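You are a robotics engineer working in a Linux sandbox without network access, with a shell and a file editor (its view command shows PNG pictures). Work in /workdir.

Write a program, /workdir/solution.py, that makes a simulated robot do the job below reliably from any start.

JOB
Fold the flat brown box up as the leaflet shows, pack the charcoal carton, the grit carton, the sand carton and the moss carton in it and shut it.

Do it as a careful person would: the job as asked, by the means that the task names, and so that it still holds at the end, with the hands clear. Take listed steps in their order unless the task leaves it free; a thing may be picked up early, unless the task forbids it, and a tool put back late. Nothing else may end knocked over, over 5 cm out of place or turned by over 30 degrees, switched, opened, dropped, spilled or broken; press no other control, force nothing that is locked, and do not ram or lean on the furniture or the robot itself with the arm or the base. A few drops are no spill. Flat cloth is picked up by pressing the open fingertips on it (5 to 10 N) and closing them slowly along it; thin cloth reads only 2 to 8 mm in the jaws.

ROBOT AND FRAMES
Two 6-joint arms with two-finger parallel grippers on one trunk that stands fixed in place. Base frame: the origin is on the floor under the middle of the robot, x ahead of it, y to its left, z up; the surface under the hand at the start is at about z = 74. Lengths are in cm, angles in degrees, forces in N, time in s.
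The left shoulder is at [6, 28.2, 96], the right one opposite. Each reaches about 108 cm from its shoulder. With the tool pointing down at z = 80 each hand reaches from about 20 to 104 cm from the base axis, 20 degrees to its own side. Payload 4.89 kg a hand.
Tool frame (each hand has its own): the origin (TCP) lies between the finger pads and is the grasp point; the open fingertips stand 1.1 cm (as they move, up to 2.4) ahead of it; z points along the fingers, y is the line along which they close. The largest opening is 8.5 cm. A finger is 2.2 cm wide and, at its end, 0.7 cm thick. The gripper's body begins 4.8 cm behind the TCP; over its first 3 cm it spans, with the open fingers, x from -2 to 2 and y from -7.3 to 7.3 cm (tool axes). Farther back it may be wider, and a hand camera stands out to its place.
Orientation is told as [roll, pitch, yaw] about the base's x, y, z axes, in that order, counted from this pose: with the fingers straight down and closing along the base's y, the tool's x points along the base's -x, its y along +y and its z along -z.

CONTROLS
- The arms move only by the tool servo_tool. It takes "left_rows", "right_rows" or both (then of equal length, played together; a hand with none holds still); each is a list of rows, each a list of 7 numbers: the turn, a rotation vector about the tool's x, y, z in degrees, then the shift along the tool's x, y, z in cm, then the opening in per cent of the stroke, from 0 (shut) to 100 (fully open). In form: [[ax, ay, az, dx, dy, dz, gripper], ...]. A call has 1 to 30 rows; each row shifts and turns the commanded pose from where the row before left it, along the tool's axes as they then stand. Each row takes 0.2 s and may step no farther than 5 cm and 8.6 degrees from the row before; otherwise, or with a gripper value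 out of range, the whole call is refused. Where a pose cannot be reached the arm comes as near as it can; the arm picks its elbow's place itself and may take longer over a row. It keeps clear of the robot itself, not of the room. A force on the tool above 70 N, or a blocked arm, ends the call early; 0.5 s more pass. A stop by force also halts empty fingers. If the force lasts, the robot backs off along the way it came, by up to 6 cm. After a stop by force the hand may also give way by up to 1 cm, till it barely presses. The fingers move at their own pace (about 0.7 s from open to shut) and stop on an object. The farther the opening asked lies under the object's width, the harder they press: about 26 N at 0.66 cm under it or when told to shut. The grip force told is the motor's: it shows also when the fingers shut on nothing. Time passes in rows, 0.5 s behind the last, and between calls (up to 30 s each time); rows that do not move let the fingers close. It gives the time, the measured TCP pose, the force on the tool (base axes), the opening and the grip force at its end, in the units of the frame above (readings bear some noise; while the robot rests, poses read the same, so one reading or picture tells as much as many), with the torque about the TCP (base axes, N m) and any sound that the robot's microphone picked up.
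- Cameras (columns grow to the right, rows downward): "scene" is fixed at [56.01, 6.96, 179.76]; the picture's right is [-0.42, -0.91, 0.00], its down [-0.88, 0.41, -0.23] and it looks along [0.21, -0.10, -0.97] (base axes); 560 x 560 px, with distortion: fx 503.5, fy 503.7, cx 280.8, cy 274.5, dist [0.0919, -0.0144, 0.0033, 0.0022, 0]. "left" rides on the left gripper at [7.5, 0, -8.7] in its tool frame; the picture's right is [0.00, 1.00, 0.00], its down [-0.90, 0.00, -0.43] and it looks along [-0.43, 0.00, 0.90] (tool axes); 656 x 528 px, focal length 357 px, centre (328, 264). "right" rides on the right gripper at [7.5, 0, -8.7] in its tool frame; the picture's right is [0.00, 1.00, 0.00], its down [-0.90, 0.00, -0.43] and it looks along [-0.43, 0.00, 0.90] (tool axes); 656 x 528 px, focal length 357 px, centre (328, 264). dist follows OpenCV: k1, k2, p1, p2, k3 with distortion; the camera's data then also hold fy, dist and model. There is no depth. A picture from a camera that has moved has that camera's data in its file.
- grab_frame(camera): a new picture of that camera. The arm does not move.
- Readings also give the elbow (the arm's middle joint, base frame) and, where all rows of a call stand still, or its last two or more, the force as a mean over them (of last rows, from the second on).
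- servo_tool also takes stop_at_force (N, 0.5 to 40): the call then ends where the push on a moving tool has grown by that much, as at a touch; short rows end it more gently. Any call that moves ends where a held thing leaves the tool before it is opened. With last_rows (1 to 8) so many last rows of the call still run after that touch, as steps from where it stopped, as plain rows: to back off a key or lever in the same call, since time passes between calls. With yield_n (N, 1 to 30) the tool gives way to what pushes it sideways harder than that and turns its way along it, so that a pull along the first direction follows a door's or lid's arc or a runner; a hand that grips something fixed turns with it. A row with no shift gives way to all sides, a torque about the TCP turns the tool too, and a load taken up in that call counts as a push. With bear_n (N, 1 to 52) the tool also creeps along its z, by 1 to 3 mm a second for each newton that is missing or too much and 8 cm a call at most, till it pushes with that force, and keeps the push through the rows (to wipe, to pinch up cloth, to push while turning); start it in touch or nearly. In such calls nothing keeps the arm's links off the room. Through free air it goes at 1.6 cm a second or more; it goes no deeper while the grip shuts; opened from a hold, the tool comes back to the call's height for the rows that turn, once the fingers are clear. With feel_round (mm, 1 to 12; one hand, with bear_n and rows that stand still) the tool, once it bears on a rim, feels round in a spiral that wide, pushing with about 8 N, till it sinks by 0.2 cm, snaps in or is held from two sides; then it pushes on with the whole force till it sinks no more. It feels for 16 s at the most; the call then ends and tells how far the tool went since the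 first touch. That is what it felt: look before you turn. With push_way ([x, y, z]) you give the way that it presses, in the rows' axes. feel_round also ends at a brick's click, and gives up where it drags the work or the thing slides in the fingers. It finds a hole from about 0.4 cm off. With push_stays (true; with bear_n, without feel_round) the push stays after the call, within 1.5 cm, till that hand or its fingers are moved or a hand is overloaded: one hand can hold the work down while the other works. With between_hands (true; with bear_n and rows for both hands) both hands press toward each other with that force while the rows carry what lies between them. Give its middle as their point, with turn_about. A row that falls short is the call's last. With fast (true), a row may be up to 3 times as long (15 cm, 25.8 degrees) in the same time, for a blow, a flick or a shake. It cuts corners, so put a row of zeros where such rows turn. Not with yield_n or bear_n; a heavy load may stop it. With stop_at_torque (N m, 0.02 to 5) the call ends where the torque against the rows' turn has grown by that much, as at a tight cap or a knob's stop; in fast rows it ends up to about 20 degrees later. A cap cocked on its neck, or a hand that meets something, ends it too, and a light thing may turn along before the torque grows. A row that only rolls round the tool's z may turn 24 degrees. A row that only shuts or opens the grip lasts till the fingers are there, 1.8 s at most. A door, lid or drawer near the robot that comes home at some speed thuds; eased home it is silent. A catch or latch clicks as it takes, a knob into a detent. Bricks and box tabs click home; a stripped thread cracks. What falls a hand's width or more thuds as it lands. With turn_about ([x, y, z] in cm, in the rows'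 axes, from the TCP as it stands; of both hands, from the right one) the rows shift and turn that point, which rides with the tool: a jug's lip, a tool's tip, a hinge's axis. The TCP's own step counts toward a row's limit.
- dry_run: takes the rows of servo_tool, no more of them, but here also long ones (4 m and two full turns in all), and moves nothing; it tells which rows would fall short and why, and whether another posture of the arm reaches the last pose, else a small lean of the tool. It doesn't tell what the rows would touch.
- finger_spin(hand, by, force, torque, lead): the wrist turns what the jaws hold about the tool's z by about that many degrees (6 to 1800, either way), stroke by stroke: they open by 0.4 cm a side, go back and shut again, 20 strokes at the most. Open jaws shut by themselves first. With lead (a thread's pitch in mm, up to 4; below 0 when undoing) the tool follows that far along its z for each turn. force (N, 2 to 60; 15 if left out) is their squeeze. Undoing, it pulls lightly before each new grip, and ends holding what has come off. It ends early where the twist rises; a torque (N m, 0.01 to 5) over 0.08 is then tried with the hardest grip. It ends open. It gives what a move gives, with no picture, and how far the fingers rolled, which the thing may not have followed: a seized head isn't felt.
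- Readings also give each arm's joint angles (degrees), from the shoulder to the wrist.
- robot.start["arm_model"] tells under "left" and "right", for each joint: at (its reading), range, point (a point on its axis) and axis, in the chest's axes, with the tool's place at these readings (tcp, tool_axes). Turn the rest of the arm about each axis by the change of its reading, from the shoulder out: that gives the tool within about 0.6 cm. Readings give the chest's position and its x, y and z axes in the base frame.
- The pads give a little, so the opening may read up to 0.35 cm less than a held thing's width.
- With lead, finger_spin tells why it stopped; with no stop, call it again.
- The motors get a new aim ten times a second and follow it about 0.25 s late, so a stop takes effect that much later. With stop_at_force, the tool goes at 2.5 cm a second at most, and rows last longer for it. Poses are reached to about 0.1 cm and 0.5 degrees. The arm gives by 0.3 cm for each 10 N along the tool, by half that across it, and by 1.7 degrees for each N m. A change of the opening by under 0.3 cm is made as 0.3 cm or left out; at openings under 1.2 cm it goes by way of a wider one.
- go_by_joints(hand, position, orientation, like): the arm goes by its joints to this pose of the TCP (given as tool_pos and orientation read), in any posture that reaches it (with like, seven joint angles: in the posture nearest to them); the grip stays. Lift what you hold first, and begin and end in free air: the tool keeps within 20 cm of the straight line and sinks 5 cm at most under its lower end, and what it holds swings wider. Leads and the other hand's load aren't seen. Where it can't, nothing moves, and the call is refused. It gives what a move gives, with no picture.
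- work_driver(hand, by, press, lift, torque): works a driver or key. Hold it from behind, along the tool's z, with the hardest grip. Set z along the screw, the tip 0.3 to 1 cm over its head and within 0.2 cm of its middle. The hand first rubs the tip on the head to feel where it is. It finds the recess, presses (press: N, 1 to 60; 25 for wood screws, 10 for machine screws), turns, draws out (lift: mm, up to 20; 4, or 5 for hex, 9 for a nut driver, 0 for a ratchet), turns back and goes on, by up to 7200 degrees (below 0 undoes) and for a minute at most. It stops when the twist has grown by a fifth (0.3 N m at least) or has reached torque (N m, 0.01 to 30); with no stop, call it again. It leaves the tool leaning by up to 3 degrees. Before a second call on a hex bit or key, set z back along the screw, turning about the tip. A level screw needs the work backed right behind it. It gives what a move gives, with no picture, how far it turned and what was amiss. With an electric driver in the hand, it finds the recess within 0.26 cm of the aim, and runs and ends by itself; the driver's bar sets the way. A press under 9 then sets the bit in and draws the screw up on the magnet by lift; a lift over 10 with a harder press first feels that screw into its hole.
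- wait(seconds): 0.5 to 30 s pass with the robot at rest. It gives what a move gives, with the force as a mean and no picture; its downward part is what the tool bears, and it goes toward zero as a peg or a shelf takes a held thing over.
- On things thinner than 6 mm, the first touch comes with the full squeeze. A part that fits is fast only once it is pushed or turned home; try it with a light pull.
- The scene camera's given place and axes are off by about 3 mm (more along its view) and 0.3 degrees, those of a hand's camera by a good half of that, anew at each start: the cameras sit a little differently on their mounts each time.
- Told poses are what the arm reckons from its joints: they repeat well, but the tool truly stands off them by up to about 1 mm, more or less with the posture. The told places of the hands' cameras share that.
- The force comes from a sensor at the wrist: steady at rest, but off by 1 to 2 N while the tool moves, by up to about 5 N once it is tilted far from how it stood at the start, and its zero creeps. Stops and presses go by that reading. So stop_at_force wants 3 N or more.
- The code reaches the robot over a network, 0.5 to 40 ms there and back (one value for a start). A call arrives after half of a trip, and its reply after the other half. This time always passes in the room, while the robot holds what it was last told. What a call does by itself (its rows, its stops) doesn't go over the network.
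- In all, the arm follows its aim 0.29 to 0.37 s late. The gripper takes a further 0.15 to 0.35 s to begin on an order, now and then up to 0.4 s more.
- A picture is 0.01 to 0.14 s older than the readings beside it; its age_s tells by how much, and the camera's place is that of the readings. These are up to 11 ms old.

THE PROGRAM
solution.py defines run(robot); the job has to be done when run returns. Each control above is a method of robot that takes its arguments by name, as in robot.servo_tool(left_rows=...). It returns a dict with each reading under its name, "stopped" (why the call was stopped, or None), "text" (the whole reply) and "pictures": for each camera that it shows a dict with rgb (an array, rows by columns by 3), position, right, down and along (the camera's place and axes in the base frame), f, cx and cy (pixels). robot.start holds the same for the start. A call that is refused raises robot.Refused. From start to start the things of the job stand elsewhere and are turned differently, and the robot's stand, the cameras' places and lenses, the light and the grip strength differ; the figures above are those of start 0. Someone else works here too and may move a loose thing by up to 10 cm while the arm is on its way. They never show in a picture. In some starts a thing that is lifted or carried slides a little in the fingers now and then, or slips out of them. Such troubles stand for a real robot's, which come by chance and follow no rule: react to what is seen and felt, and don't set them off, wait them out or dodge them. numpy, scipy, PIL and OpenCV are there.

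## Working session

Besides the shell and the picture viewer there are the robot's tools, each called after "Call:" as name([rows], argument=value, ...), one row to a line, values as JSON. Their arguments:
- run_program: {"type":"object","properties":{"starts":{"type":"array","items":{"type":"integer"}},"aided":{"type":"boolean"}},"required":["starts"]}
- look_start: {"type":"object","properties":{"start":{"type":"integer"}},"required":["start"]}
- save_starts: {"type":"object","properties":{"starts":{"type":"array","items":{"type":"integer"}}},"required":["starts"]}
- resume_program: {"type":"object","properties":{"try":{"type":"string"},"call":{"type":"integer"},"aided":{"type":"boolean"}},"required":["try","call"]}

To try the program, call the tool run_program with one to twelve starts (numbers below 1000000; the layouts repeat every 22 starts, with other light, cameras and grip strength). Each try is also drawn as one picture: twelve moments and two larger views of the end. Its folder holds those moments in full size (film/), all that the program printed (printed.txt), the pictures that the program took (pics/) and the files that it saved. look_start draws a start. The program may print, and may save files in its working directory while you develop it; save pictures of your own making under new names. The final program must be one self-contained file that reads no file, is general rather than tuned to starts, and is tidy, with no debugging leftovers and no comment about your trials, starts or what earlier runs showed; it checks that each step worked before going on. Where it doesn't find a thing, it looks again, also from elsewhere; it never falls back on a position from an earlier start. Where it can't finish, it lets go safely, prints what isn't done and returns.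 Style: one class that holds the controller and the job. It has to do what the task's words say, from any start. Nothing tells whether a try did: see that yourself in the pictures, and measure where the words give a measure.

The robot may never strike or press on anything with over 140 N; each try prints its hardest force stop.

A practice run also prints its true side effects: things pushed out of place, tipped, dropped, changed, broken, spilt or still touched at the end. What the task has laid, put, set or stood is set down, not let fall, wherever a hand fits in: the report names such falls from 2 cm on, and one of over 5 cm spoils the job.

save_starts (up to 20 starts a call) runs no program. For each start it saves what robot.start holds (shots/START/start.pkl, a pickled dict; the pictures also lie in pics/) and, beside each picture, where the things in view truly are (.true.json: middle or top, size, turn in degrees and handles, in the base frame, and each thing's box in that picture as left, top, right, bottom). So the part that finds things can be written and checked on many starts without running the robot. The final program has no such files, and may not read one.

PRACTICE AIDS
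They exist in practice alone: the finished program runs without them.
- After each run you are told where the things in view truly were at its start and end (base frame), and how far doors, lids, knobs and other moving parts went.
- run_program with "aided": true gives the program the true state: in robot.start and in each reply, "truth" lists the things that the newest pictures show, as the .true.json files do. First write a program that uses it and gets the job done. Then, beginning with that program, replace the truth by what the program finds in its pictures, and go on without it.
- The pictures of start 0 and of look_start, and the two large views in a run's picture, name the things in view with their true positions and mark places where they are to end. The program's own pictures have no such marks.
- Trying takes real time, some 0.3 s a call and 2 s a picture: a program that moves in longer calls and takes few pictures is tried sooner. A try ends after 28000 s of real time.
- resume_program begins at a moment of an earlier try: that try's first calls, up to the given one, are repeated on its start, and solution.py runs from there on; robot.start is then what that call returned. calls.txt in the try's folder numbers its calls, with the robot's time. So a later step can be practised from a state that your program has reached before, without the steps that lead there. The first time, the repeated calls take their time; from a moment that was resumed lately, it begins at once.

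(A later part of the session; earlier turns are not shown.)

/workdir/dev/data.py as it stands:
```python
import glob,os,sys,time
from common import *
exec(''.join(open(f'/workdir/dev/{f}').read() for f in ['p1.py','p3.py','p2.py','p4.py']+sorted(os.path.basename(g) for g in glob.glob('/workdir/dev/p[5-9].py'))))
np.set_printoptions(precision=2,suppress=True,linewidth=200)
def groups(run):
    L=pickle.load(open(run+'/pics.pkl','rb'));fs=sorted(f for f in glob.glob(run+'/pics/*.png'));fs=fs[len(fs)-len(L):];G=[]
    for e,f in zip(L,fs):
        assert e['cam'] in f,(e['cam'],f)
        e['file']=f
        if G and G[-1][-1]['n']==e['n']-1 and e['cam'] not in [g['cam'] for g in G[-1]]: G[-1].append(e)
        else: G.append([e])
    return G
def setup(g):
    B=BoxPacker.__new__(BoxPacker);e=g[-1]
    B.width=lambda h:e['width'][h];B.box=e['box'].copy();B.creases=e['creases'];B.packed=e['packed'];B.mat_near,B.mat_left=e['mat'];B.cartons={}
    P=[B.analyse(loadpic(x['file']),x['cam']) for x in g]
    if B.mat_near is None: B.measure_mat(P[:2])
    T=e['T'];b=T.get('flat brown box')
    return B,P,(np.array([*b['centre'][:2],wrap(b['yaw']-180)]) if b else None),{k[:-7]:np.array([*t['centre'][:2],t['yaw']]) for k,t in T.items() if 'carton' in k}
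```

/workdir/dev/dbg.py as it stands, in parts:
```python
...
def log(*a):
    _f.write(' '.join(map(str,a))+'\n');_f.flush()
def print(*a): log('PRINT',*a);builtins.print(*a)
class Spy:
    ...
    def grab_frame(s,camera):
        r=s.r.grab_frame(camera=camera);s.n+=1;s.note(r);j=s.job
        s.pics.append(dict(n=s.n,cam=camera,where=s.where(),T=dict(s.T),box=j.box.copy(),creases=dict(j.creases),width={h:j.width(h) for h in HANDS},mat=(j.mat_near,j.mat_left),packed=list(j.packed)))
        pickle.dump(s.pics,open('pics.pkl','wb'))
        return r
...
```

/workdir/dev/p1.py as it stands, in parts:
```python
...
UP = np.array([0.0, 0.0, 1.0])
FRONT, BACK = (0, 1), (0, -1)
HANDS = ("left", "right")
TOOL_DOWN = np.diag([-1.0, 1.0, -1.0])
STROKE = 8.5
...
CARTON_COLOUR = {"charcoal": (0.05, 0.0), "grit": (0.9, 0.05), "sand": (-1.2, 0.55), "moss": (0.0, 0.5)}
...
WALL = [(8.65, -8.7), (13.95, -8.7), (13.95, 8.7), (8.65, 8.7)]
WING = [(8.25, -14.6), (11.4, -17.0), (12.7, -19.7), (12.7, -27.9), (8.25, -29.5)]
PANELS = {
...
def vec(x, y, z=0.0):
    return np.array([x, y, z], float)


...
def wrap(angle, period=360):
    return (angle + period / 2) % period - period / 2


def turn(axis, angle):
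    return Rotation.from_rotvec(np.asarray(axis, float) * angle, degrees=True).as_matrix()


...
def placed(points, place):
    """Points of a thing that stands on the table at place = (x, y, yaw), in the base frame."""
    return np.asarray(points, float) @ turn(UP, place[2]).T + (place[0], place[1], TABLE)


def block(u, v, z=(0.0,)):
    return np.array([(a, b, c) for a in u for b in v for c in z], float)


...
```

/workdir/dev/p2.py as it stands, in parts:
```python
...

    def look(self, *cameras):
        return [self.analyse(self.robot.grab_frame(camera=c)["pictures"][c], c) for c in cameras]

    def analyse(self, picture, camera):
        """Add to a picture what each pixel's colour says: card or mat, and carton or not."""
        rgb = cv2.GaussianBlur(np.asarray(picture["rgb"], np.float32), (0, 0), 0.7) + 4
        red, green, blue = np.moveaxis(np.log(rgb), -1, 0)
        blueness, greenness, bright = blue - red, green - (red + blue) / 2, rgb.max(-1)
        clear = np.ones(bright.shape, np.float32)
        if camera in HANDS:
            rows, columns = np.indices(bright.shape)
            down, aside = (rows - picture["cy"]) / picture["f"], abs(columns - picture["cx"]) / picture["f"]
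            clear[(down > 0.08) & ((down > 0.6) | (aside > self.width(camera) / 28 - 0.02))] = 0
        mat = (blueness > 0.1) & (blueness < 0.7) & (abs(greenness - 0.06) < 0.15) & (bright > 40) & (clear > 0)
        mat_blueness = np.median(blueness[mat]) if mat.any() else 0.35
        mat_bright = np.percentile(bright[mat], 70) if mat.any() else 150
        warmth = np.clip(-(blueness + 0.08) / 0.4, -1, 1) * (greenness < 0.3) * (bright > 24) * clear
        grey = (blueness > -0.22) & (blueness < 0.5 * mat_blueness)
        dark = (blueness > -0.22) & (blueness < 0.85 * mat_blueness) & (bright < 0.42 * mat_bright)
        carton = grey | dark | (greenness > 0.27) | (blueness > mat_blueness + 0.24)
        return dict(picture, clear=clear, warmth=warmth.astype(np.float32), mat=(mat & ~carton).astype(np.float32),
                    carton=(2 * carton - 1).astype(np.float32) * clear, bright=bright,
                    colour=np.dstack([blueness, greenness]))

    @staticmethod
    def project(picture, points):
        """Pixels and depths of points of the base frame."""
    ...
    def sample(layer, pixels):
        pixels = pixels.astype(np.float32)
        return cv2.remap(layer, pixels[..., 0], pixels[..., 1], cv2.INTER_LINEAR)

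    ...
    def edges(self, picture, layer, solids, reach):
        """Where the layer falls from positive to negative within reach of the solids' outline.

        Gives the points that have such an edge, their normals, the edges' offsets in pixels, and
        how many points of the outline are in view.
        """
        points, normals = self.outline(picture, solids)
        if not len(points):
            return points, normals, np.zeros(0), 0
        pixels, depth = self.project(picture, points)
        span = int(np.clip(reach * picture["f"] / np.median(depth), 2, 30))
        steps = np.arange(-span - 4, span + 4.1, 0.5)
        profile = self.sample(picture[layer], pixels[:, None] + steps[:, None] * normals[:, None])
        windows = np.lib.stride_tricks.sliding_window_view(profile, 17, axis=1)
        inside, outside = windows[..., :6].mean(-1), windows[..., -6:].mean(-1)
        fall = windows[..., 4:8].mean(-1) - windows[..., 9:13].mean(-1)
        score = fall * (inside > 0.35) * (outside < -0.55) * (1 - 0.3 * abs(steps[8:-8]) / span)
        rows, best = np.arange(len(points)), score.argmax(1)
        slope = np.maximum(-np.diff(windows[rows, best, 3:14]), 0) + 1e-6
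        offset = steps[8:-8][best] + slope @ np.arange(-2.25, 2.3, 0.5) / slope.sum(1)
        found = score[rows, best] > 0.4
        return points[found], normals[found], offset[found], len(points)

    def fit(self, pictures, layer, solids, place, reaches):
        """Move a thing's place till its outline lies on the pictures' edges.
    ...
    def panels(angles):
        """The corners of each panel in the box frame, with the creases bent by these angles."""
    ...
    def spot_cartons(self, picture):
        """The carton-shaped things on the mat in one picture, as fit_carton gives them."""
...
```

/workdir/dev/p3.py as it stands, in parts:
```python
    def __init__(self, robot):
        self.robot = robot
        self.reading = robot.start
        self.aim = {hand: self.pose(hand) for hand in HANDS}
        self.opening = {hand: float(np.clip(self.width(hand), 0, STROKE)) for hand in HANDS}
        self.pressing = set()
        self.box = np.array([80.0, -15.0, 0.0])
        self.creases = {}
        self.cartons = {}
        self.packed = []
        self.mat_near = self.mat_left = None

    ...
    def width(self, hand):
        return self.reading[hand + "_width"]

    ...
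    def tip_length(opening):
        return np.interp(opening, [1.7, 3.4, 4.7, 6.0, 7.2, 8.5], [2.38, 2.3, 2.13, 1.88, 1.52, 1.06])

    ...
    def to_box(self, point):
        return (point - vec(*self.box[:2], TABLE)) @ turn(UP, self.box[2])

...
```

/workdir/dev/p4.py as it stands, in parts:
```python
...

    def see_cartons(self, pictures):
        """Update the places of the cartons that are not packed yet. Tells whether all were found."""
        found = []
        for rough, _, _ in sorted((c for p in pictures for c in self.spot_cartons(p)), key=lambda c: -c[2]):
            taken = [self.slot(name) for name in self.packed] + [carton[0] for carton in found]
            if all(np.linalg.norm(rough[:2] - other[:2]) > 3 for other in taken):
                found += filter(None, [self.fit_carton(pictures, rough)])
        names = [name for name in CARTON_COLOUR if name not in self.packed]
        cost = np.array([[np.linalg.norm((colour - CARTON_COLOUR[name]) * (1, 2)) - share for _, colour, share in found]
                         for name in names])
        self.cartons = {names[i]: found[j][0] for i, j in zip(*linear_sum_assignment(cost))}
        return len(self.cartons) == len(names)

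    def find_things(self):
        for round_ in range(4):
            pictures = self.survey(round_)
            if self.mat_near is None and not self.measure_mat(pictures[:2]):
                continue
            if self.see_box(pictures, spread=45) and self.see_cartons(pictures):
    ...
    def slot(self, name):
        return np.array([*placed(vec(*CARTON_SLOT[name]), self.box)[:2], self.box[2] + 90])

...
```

View /workdir/dev/a.png

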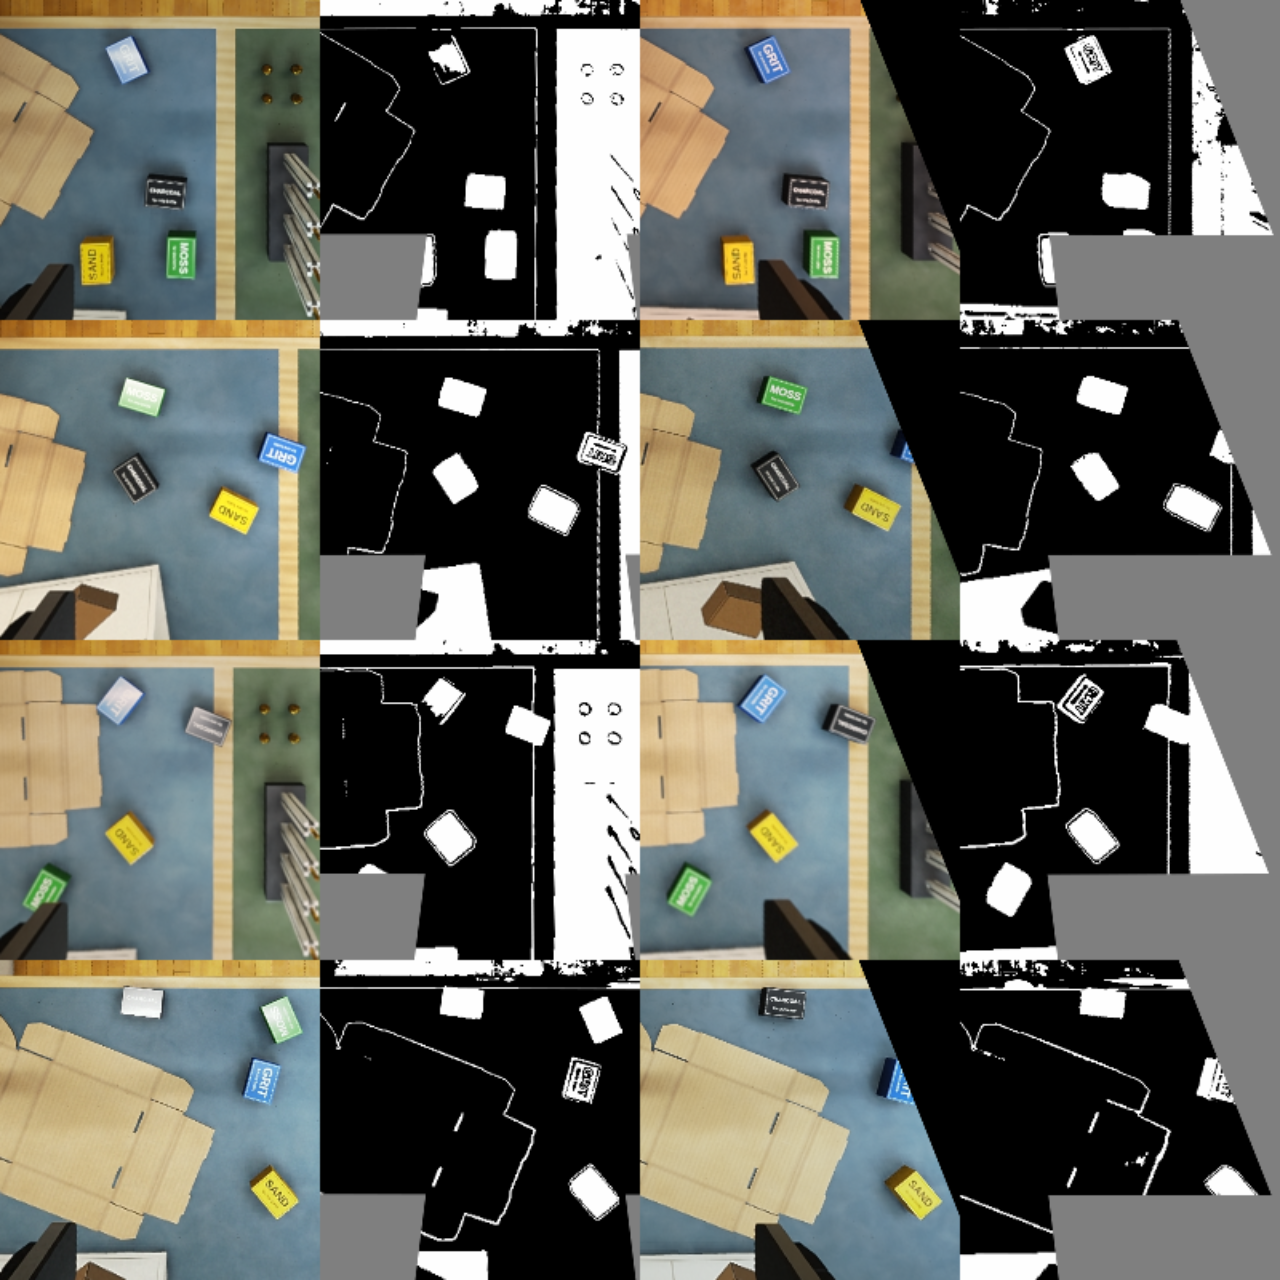

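```bash
cd /workdir/dev && cat > ed.py <<'E'
def sub(f,a,b):
    f='/workdir/dev/'+f;s=open(f).read();assert s.count(a)==1,(f,s.count(a),a);open(f,'w').write(s.replace(a,b))
def method(f,name,text):
    import re
    f='/workdir/dev/'+f;s=open(f).read()
    m=re.search(r'(    @staticmethod\n)?    def '+name+r'\(.*?(?=^    def |^    @|^    # ---|\Z)',s,re.S|re.M);assert m,name
    open(f,'w').write(s[:m.start()]+(text.strip('\n')+'\n\n' if text.strip() else '')+s[m.end():])
E
python3 - <<'E'
from ed import *
method('p2.py','analyse','''
    def analyse(self, picture, camera):
        """Add to a picture what each pixel's colour says: card or mat, and carton or not."""
        rgb = cv2.GaussianBlur(np.asarray(picture["rgb"], np.float32), (0, 0), 0.7) + 4
        red, green, blue = np.moveaxis(np.log(rgb), -1, 0)
        blueness, greenness, bright = blue - red, green - (red + blue) / 2, rgb.max(-1)
        clear = np.ones(bright.shape, np.float32)
        if camera in HANDS:
            rows, columns = np.indices(bright.shape)
            below = (rows - picture["cy"]) / picture["f"] - 0.18 + 0.043 * self.tip_length(self.width(camera))
            aside = abs(columns - picture["cx"]) / picture["f"] - self.width(camera) / 28 + 0.02
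            clear[(below > 0.45) | ((below > 0) & (aside > 0) & (aside < 0.16 + 1.6 * below))] = 0
        mat = (blueness > 0.1) & (blueness < 0.7) & (abs(greenness - 0.06) < 0.15) & (bright > 40) & (clear > 0)
        mat_blueness = np.median(blueness[mat]) if mat.any() else 0.35
        mat_bright = np.percentile(bright[mat], 85) if mat.any() else 170
        cool = blueness > -0.22
        carton = ((greenness > 0.3) | (blueness > mat_blueness + 0.24) | cool & (blueness < 0.5 * mat_blueness)
                  | cool & (bright > 1.15 * mat_bright) | cool & (blueness < 0.85 * mat_blueness) & (bright < 0.4 * mat_bright))
        carton = cv2.morphologyEx(carton.astype(np.float32), cv2.MORPH_OPEN, np.ones((3, 3), np.uint8))
        warmth = np.clip(-(blueness + 0.08) / 0.4, -1, 1) * (greenness < 0.3) * (bright > 24)
        return dict(picture, smooth=rgb, clear=clear, warmth=(warmth * clear).astype(np.float32), mat=mat * (1 - carton),
                    carton=(2 * carton - 1) * clear, colour=np.dstack([blueness, greenness]))
''')
sub('p2.py','''        rows, best = np.arange(len(points)), score.argmax(1)
        slope = np.maximum(-np.diff(windows[rows, best, 3:14]), 0) + 1e-6
        offset = steps[8:-8][best] + slope @ np.arange(-2.25, 2.3, 0.5) / slope.sum(1)
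        found = score[rows, best] > 0.4
''','''        offset, found = steps[8:-8][score.argmax(1)], score.max(1) > 0.4
        across = offset[:, None] + np.arange(-3, 3.1, 0.5)
        colours = self.sample(picture["smooth"], pixels[:, None] + across[..., None] * normals[:, None])
        colours -= 0.8 * colours.mean(-1, keepdims=True)
        slope = np.maximum(np.einsum("nkc,nc->nk", np.diff(colours, axis=1), colours[:, -1] - colours[:, 0]), 1e-3) ** 2
        offset = offset + slope @ np.arange(-2.75, 2.8, 0.5) / slope.sum(1)
''')
E
cat > t.py <<'E'
from data import *
R={}
for run in sorted(glob.glob('../runs/030_*')):
    for g in groups(run):
        B,P,tb,C=setup(g);S=list(B.panels({}).values())
        f=B.fit(P,'warmth',S,tb,(1,.5));o=f"{run[-7:]} {g[0]['n']} {f[0]-tb} {f[1]} "
        for p in P[:2]:
            f=B.fit([p],'warmth',S,tb,(1,.5));o+=f' {(f[0]-tb)[:2]}'
            pts,nr,off,_=B.edges(p,'warmth',[placed(s,f[0]) for s in S],.6)
            B.box=f[0];d=B.project(p,pts)[1];o+=' %.2f'%np.median(off*d/p['f'])
            if f[1]>200:
              for q,m in zip(B.to_box(pts),off*d/p['f']): R.setdefault((round(abs(q[0])/2)*2,round(q[1]/4)*4,round(q[2],1)),[]).append(m)
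        if 'survey' in g[0]['where']:
            B.see_cartons(P);o+=' '+' '.join('%s%.1f/%.0f'%(k[:2],np.linalg.norm(p[:2]-C[k][:2]),wrap(p[2]-C[k][2],180)) for k,p in B.cartons.items())+str([len(B.spot_cartons(p)) for p in P])
        print(o)
print(' '.join(f'{k[0]},{k[1]},{k[2]}:{np.median(v):.2f}' for k,v in sorted(R.items()) if len(v)>40))
E
python3 t.py
```

```text
start11 2 [-0.35 -0.05  0.16] 452  [-0.24 -0.07] 0.04 [-0.46 -0.37] 0.10 ch0.2/-1 gr0.2/0 sa0.2/-0 mo0.3/-1[4, 4, 4]
start11 6 [-0.31 -0.    0.31] 373  [-0.22 -0.15] 0.02 [-0.4   0.03] 0.07 ch0.3/-1 gr0.3/0 sa0.1/-1 mo0.3/-0[3, 4, 4]
start11 10 [-0.31 -0.04  0.05] 503  [-0.24 -0.04] 0.05 [-0.5  -0.34] 0.09 ch0.1/-0 gr0.3/1 sa0.3/-1 mo0.3/-0[4, 3, 5]
start11 14 [-0.31 -0.06  0.4 ] 332  [-0.24 -0.09] 0.03 [-0.37 -0.07] 0.07 ch0.1/2 gr0.3/1[3, 3, 1]
start11 19 [-0.09 -0.41 -0.58] 261  [-0.11  0.09] 0.02 [-0.27 -0.43] 0.02
start11 24 [-0.14 -0.45 -0.35] 249  [-0.15  0.04] 0.02 [-0.35 -0.48] 0.01
start15 2 [-0.27  0.02 -0.2 ] 499  [-0.2   0.06] -0.03 [-0.35 -0.04] 0.08 ch0.5/-0 gr0.2/-1 sa0.2/-0 mo0.3/1[6, 3, 2]
start15 6 [-0.27 -0.05 -0.27] 400  [-0.17  0.04] -0.03 [-0.32 -0.17] 0.04 ch0.3/-0 gr0.2/-0 sa0.2/-0 mo0.4/0[4, 4, 2]
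start15 10 [-0.25  0.05 -0.15] 511  [-0.22  0.09] -0.03 [-0.43 -0.4 ] 0.08 ch0.3/2 sa0.2/0[5, 3, 2]
start15 14 [-0.27 -0.13 -0.29] 314  [-0.18  0.1 ] -0.03 [-0.37 -0.44] 0.03 ch0.3/-2 sa0.3/0 mo0.4/-0[3, 1, 2]
start15 19 [-0.21 -0.37 -0.07] 235  [-0.23  0.41] -0.01 [-0.16 -0.38] 0.01
start15 24 [-0.25 -0.36 -0.16] 229  [-0.28  0.43] -0.02 [-0.17 -0.36] 0.02
start19 2 [-0.01  0.11  0.52] 640  [-0.1   0.04] -0.02 [0.13 0.07] -0.06 ch0.2/3 gr0.1/0 sa0.3/1[5, 3, 4]
start19 6 [-0.05  0.23  0.65] 509  [-0.14  0.11] -0.01 [0.   0.23] -0.10 ch0.2/2 gr0.0/-1 sa0.3/2 mo0.1/1[4, 4, 5]
start19 10 [-0.01  0.07  0.41] 739  [-0.07  0.07] -0.05 [ 0.15 -0.  ] -0.07 ch0.1/4[4, 1, 2]
start19 14 [-0.07  0.14  0.38] 616  [-0.1   0.11] -0.06 [-0.22  0.23] -0.05 ch0.3/2 gr0.3/-2 mo0.2/-0[4, 4, 3]
start19 19 [ 0.15  0.17 -0.11] 474  [0.05 0.02] -0.09 [0.24 0.17] -0.02
start19 24 [ 0.06  0.24 -0.16] 373  [-0.09  0.08] -0.07 [0.2  0.22] -0.02
_start2 2 [0.04 0.25 0.22] 342  [0.01 0.33] -0.03 [0.02 0.17] -0.02 ch0.1/-2 gr0.1/0 mo0.1/-1[5, 5, 2]
_start2 6 [-0.02  0.26  0.11] 280  [-0.02  0.31] -0.03 [-0.06  0.16] -0.03 ch79.0/28 gr0.2/-0 sa0.2/0 mo0.2/-1[3, 3, 3]
_start2 10 [0.05 0.2  0.21] 350  [0.03 0.28] -0.02 [0.01 0.11] -0.02 ch0.2/-0 gr0.1/-0 sa0.0/-0 mo0.1/0[5, 5, 3]
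_start2 14 [-0.05  0.22  0.11] 277  [-0.14  0.25] -0.04 [-0.07  0.19] -0.03 gr0.2/-0 sa0.2/0 mo0.1/-0[4, 2, 4]
start20 2 [-0.09 -0.07 -0.02] 455  [ 0.05 -0.25] 0.02 [-0.14 -0.05] 0.03 ch0.1/-1 gr0.3/-0 sa0.3/-1 mo0.3/-1[5, 4, 1]
start20 6 [-0.16 -0.12 -0.09] 347  [-0.04 -0.38] 0.03 [-0.22 -0.11] -0.00 ch0.1/-0 gr0.4/-1 sa0.3/-1[3, 3, 3]
start20 10 [-0.05 -0.14 -0.05] 457  [ 0.07 -0.21] 0.02 [-0.09 -0.13] 0.03 ch0.2/-1 gr0.2/-0 mo0.3/-1[5, 4, 1]
start20 14 [-0.16 -0.14 -0.02] 386  [ 0.13 -0.29] 0.01 [-0.22 -0.14] 0.00 ch0.2/-1 gr0.3/1 sa0.4/-1 mo0.3/1[4, 2, 3]
_start3 2 [-0.12  0.04 -0.35] 538  [0.2  0.15] 0.04 [-0.15  0.02] -0.00 ch0.0/1 mo0.1/1[4, 3, 2]
_start3 6 [-0.09  0.08 -0.27] 456  [0.22 0.03] 0.03 [-0.11  0.03] -0.00 sa0.2/0 mo0.0/1[4, 5, 2]
_start3 10 [-0.1  -0.03 -0.4 ] 579  [0.17 0.24] 0.05 [-0.15 -0.03] 0.00 gr0.5/-0 sa0.6/1[5, 3, 2]
_start3 14 [-0.18 -0.   -0.28] 333  [0.29 0.14] 0.02 [-0.19 -0.01] -0.01 gr0.3/1 sa0.6/2[5, 4, 1]
_start3 19 [ 0.08 -0.15 -0.08] 325  [0.28 0.14] 0.06 [-0.08 -0.13] 0.01
_start3 24 [ 0.19 -0.12 -0.4 ] 233  [0.33 0.15] 0.02 [-0.14 -0.1 ] -0.00
_start4 2 [-0.42 -0.06 -0.36] 436  [-0.44 -0.09] -0.01 [-0.42 -0.  ] -0.07 ch0.4/1 gr0.4/-0 sa0.2/0 mo0.5/-0[4, 3, 4]
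_start4 7 [-0.48 -0.12  0.22] 287  [-0.58  0.26] -0.03 [-0.18 -0.08] -0.03
_start4 12 [-0.48 -0.17  0.53] 242  [-0.56  0.23] -0.03 [-0.17 -0.15] -0.03
_start6 2 [-0.06  0.12  0.04] 703  [-0.11  0.32] -0.11 [ 0.02 -0.09] 0.00 ch9.7/-0 mo0.2/1[5, 3, 0]
_start6 6 [-0.04  0.11 -0.  ] 586  [-0.14  0.39] -0.11 [ 0.03 -0.07] -0.01 ch0.1/-1 gr0.1/-0 sa0.1/-0[4, 3, 3]
_start6 10 [-0.01  0.09  0.11] 634  [-0.11  0.27] -0.09 [ 0.07 -0.08] -0.01 ch0.1/0 gr0.1/-0 sa0.2/5 mo0.1/-1[3, 2, 4]
_start6 15 [-0.2  -0.03  0.93] 383  [-0.34  0.11] -0.08 [0.08 0.02] 0.00
_start6 20 [-0.23 -0.02  0.55] 362  [-0.3   0.11] -0.05 [0.07 0.01] 0.00
0,-36,0.3:-0.02 0,20,0.3:-0.03 2,-36,0.3:-0.02 2,20,0.3:-0.04 4,-36,0.3:-0.01 4,20,0.3:0.23 6,-36,0.3:-0.00 6,-32,0.3:0.03 6,20,0.3:0.15 8,-32,0.3:0.04 8,-28,0.3:0.08 8,16,0.0:0.04 8,16,0.3:0.02 8,20,0.0:-0.00 8,20,0.3:-0.03 10,-28,0.3:0.05 10,-16,0.0:0.25 10,-16,0.3:0.17 10,16,0.3:0.06 12,-28,0.3:-0.02 12,-24,0.0:-0.02 12,-24,0.3:-0.02 12,-20,0.0:-0.01 12,-20,0.3:-0.02 12,-16,0.0:0.02 12,-16,0.3:0.11 12,16,0.3:0.06 14,-12,0.0:-0.05 14,-12,0.3:-0.03 14,-8,0.0:-0.03 14,-8,0.3:-0.05 14,-4,0.0:-0.02 14,-4,0.3:-0.02 14,0,0.0:-0.02 14,0,0.3:-0.02 14,4,0.0:-0.02 14,4,0.3:-0.02 14,8,0.0:-0.02 14,8,0.3:-0.04 14,12,0.3:-0.05
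```

```bash
cd /workdir/dev && python3 - <<'E'
from ed import *
method('p2.py','look','''
    def look(self, *cameras):
        pictures = [self.analyse(self.robot.grab_frame(camera=c)["pictures"][c], c) for c in cameras]
        return [self.remount(p, self.mount_error[p["camera"]]) for p in pictures]

    @staticmethod
    def remount(picture, error):
        """The picture with its camera shifted along, and turned about, the camera's own axes."""
        axes = np.array([picture["right"], picture["down"], picture["along"]], float)
        right, down, along = axes @ turn(error[3:] @ axes, 1).T
        return dict(picture, position=picture["position"] + error[:3] @ axes, right=right, down=down, along=along)
''')
sub('p2.py','''        return dict(picture, smooth=rgb, clear=clear, warmth=(warmth * clear).astype(np.float32), mat=mat * (1 - carton),
                    carton=(2 * carton - 1) * clear, colour=np.dstack([blueness, greenness]))''','''        return dict(picture, camera=camera, smooth=rgb, clear=clear, warmth=(warmth * clear).astype(np.float32),
                    mat=mat * (1 - carton), carton=(2 * carton - 1) * clear, colour=np.dstack([blueness, greenness]))''')
method('p2.py','fit','''
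    def misfit(self, picture, layer, solids, place, reach):
        """How far a thing's outline lies off a picture's edges, point by point.

        Also gives how that changes with the thing's place and with the camera's, each point's
        weight, and how many points of the outline are in view.
        """
        points, normals, offset, seen = self.edges(picture, layer, [placed(s, place) for s in solids], reach)
        pixels, depth = self.project(picture, points)
        scale = picture["f"] / depth
        axes = [picture["right"], picture["down"], picture["along"]]
        ways = [vec(1, 0), vec(0, 1), np.radians(np.cross(UP, points - vec(*place[:2])))]
        ways += [-axis for axis in axes] + [np.radians(np.cross(points - picture["position"], axis)) for axis in axes]
        slope = [((self.project(picture, points + 0.1 * way)[0] - pixels) * normals).sum(1) * 10 / scale for way in ways]
        return offset / scale, np.stack(slope, 1), np.minimum(scale / 9, 1) ** 3, seen

    @staticmethod
    def solve(miss, slope, weight, reach, stiffness):
        """The change that best removes the misses, with little heed to those that stand out."""
        change = np.zeros(len(stiffness))
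        for tolerance in np.geomspace(reach, 0.15, 6):
            trust = weight / (1 + ((miss - slope @ change) / tolerance) ** 2) ** 2
            change = np.linalg.solve((slope.T * trust) @ slope + np.diag(stiffness), slope.T @ (trust * miss))
        return change

    def fit(self, pictures, layer, solids, place, reaches):
        """Move a thing's place till its outline lies on the pictures' edges.

        Gives the place, the number of outline points that agree and their share of those in view.
        """
        place, agree, seen = np.array(place, float), 0, [0]
        for reach in reaches:
            *parts, seen = zip(*[self.misfit(p, layer, solids, place, reach) for p in pictures])
            miss, slope, weight = map(np.concatenate, parts)
            change = self.solve(miss, slope[:, :3], weight, reach, (0.02, 0.02, 1e-4))
            agree = int((abs(miss - slope[:, :3] @ change) < 0.3).sum())
            place += change
        return place, agree, agree / max(sum(seen), 1)

    def calibrate(self, pictures):
        """Work out how the cameras really sit on their mounts, from several views of the box at rest."""
        solids, parts = list(self.panels(self.creases).values()), []
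        for picture in pictures:
            miss, slope, weight, _ = self.misfit(picture, "warmth", solids, self.box, 1.2)
            mounts = [slope[:, 3:] * (camera == picture["camera"]) for camera in CAMERAS]
            parts.append((miss, np.hstack([slope[:, :3], *mounts]), weight))
        change = self.solve(*map(np.concatenate, zip(*parts)), 1.5, [1e-4] * 3 + [0.7] * 12 + [0.2] * 6)
        self.box = self.box + change[:3]
        for camera, error in zip(CAMERAS, change[3:].reshape(3, 6)):
            self.mount_error[camera] = self.mount_error[camera] + error
''')
sub('p1.py','HANDS = ("left", "right")','HANDS = ("left", "right")\nCAMERAS = ("left", "right", "scene")')
sub('p1.py','(11.4, -17.0)','(11.2, -16.4)')
sub('p3.py','        self.pressing = set()\n','        self.pressing = set()\n        self.mount_error = {camera: np.zeros(6) for camera in CAMERAS}\n')
method('p4.py','see_cartons','''
    def see_cartons(self, pictures):
        """Update the places of the cartons that are not packed yet. Tells whether all were found."""
        groups = []
        for picture in pictures:
            for place, colour, share in self.spot_cartons(picture):
                if all(apart(place, self.slot(name)) > 2.5 for name in self.packed):
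                    group = next((g for g in groups if apart(g[0][0], place) < 2.5), None)
                    if group is None:
                        groups.append(group := [])
                    group.append((place, colour, share * (1 if picture["camera"] in HANDS else 0.6)))
        names = [name for name in CARTON_COLOUR if name not in self.packed]
        cost = np.array([[min(np.linalg.norm((colour - CARTON_COLOUR[name]) * (1, 2)) for _, colour, _ in group)
                          - 0.5 * sum(share for _, _, share in group) for group in groups] for name in names])
        self.cartons = {names[i]: max(groups[j], key=lambda sighting: sighting[2])[0]
                        for i, j in zip(*linear_sum_assignment(cost))}
        return len(self.cartons) == len(names)
''')
sub('p1.py','def block(','''def apart(a, b):
    """The distance between two places on the table."""
    return np.hypot(a[0] - b[0], a[1] - b[1])


def block(''')
E
cat > t.py <<'E'
from data import *
for run in sorted(glob.glob('../runs/030_*')):
    for g in groups(run):
        if 'survey' in g[0]['where']:
            B,P,tb,C=setup(g);o=f"{run[-7:]} {g[0]['n']}"
            B.see_cartons(P);o+=' '+' '.join('%s%.1f/%.0f'%(k[:2],np.linalg.norm(p[:2]-C[k][:2]),wrap(p[2]-C[k][2],180)) for k,p in B.cartons.items())
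            for p in P:
                o+=' |'
                for q,col,sh in B.spot_cartons(p):
                    k=min(C,key=lambda k:apart(C[k],q))
                    o+=f' {k[0]}{sh:.1f}' if apart(C[k],q)<2 else f' F({q[0]:.0f},{q[1]:.0f}){sh:.1f}'
            print(o)
E
python3 t.py
```

```text
start11 2 ch0.2/-1 gr0.4/1 sa0.2/-0 mo0.3/-0 | s1.0 g1.0 c1.0 m1.0 | m1.0 s1.0 g1.0 c0.6 | s1.0 g1.0 m1.0 c0.8
start11 6 ch0.3/-3 gr0.3/0 sa0.1/-1 mo0.4/-0 | g1.0 c1.0 m1.0 | s0.8 m1.0 g0.9 c0.7 | s1.0 g1.0 m1.0 c0.7
start11 10 ch0.3/-1 gr0.2/-0 sa0.1/-1 mo0.3/-1 | s1.0 g1.0 m1.0 c0.8 | s1.0 g1.0 m1.0 | s0.9 g1.0 m1.0 c0.9 F(110,-62)0.6
start11 14 ch0.3/-2 gr0.4/1 sa0.1/-1 mo0.3/4 | s0.8 g1.0 c0.7 | g1.0 m1.0 c0.7 | c0.8
start15 2 ch0.3/0 gr0.3/-0 sa0.3/0 mo0.4/1 | s1.0 c0.7 m0.9 g0.7 F(109,-37)0.6 F(99,0)0.6 | s1.0 c1.0 g0.6 | c1.0 s0.9
start15 6 ch0.5/-1 gr0.4/0 sa0.3/-1 mo0.4/1 | c0.9 s1.0 m0.8 g0.7 | c1.0 s0.8 g0.6 F(99,-0)0.6 | c1.0 s1.0
start15 10 ch0.1/1 gr0.1/-1 sa0.2/1 mo0.4/-0 | s1.0 c1.0 m0.8 g0.6 F(99,0)0.6 | s1.0 c0.9 g1.0 | s1.0 c1.0
start15 14 ch0.3/-3 gr0.5/1 sa0.4/0 mo0.4/1 | c0.9 s1.0 g0.6 | c0.9 | s1.0 m0.9
start19 2 ch0.2/3 gr0.2/0 sa0.2/-1 mo0.2/0 | g0.8 s1.0 m0.9 c0.8 F(106,5)0.6 | c0.9 s0.8 g1.0 | c0.9 m0.8 s0.8 g0.7
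start19 6 ch0.3/3 gr0.3/-3 sa0.2/-0 mo0.3/-0 | s1.0 c1.0 m0.9 g0.8 | c0.9 m1.0 g0.9 F(79,8)0.6 | c0.9 m0.8 s0.8 g0.7 F(74,1)0.6
start19 10 ch0.1/3 gr0.0/0 sa0.2/0 mo0.1/-1 | g1.0 c1.0 s1.0 m1.0 | c0.7 | c0.9 F(79,14)0.7
start19 14 ch0.3/1 gr0.4/-3 sa0.8/0 mo0.1/1 | m1.0 c1.0 g0.8 F(106,5)0.6 | c0.8 m1.0 g0.9 F(79,8)0.7 | g0.7 s0.8 c0.9
_start2 2 ch0.2/-3 gr0.0/-0 sa0.1/-2 mo0.2/-1 | g0.9 c0.8 m1.0 F(110,-1)0.7 s1.0 | g1.0 c0.9 m1.0 s1.0 F(109,-23)0.6 | c0.9 m1.0
_start2 6 ch0.2/-1 gr0.2/0 sa0.2/0 mo0.2/-1 | g1.0 c0.8 m1.0 | s1.0 g0.8 c0.9 | m1.0 s0.8 F(95,-71)0.6
_start2 10 ch0.2/-1 gr0.2/-0 sa0.1/-0 mo0.1/0 | s1.0 m1.0 c0.7 g1.0 F(109,-2)0.6 | g0.9 c0.8 m1.0 s0.7 F(109,-23)0.6 | c0.9 s0.8 m1.0
_start2 14 ch0.1/-0 gr0.2/-1 sa0.1/-1 mo0.1/-1 | g0.8 s1.0 m1.0 c0.6 | g0.8 F(110,-23)0.7 | c0.9 s0.9 g1.0 m1.0
start20 2 ch0.2/0 gr0.4/0 sa0.3/-1 mo0.3/-0 | g1.0 m1.0 c0.9 s0.9 F(106,-0)0.6 | s0.7 c0.9 m1.0 g0.8 | c0.7
start20 6 ch0.2/-0 gr0.3/1 sa0.4/-1 | s1.0 c0.7 g0.9 | g1.0 s0.7 c0.8 | s1.0 c0.8 g1.0
start20 10 ch0.1/-1 gr0.3/-0 sa0.4/-0 mo0.3/0 | m1.0 g0.9 c0.7 s0.7 F(105,-1)0.6 | s0.7 c0.9 g0.9 m1.0 | c0.7
start20 14 ch0.3/1 gr0.4/0 sa0.5/1 mo0.4/0 | s0.8 c1.0 g1.0 m1.0 | s0.7 c0.8 | m1.0 s1.0 g1.0
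_start3 2 ch0.2/1 gr0.6/0 sa0.4/0 mo0.2/0 | m1.0 c1.0 s1.0 g0.7 | m1.0 c1.0 s1.0 | c0.8 m0.9
_start3 6 ch0.1/2 gr0.3/-0 sa0.3/1 mo0.2/1 | m1.0 s1.0 c1.0 g0.8 | m1.0 c0.8 s1.0 g0.7 F(65,31)0.6 | F(74,-55)0.6 F(66,10)0.6
_start3 10 ch0.3/1 gr0.3/-1 sa0.1/3 mo0.2/0 | m1.0 c0.8 s0.8 g0.8 F(99,4)0.6 | c1.0 m1.0 s1.0 | s0.7 g0.8
_start3 14 ch0.2/-0 gr0.3/-2 sa0.2/-0 mo0.2/0 | m1.0 s0.8 c1.0 g0.7 F(99,4)0.6 | m1.0 g0.7 s1.0 c1.0 | g0.9
_start4 2 ch0.4/-0 gr0.5/0 sa0.1/2 mo0.6/0 | c1.0 g1.0 m1.0 s0.7 | g1.0 c0.7 s0.6 | c0.8 m1.0 s1.0 g1.0
_start6 2 ch0.2/-1 gr0.1/0 sa0.3/0 mo0.4/-3 | g1.0 c0.9 m1.0 s0.7 F(111,-37)0.6 | m0.9 g0.7 c0.8 |
_start6 6 ch0.2/-2 gr0.3/-0 sa0.2/1 mo0.5/3 | g1.0 c0.9 s0.7 m0.9 | c0.9 s0.8 F(101,-2)0.6 | c0.9 F(88,12)0.6 g1.0
_start6 10 ch0.3/-2 gr0.2/-0 sa0.2/1 mo0.3/-1 | g0.8 c0.8 m1.0 | m0.6 g1.0 | s0.7 m1.0 g1.0 c0.7
```

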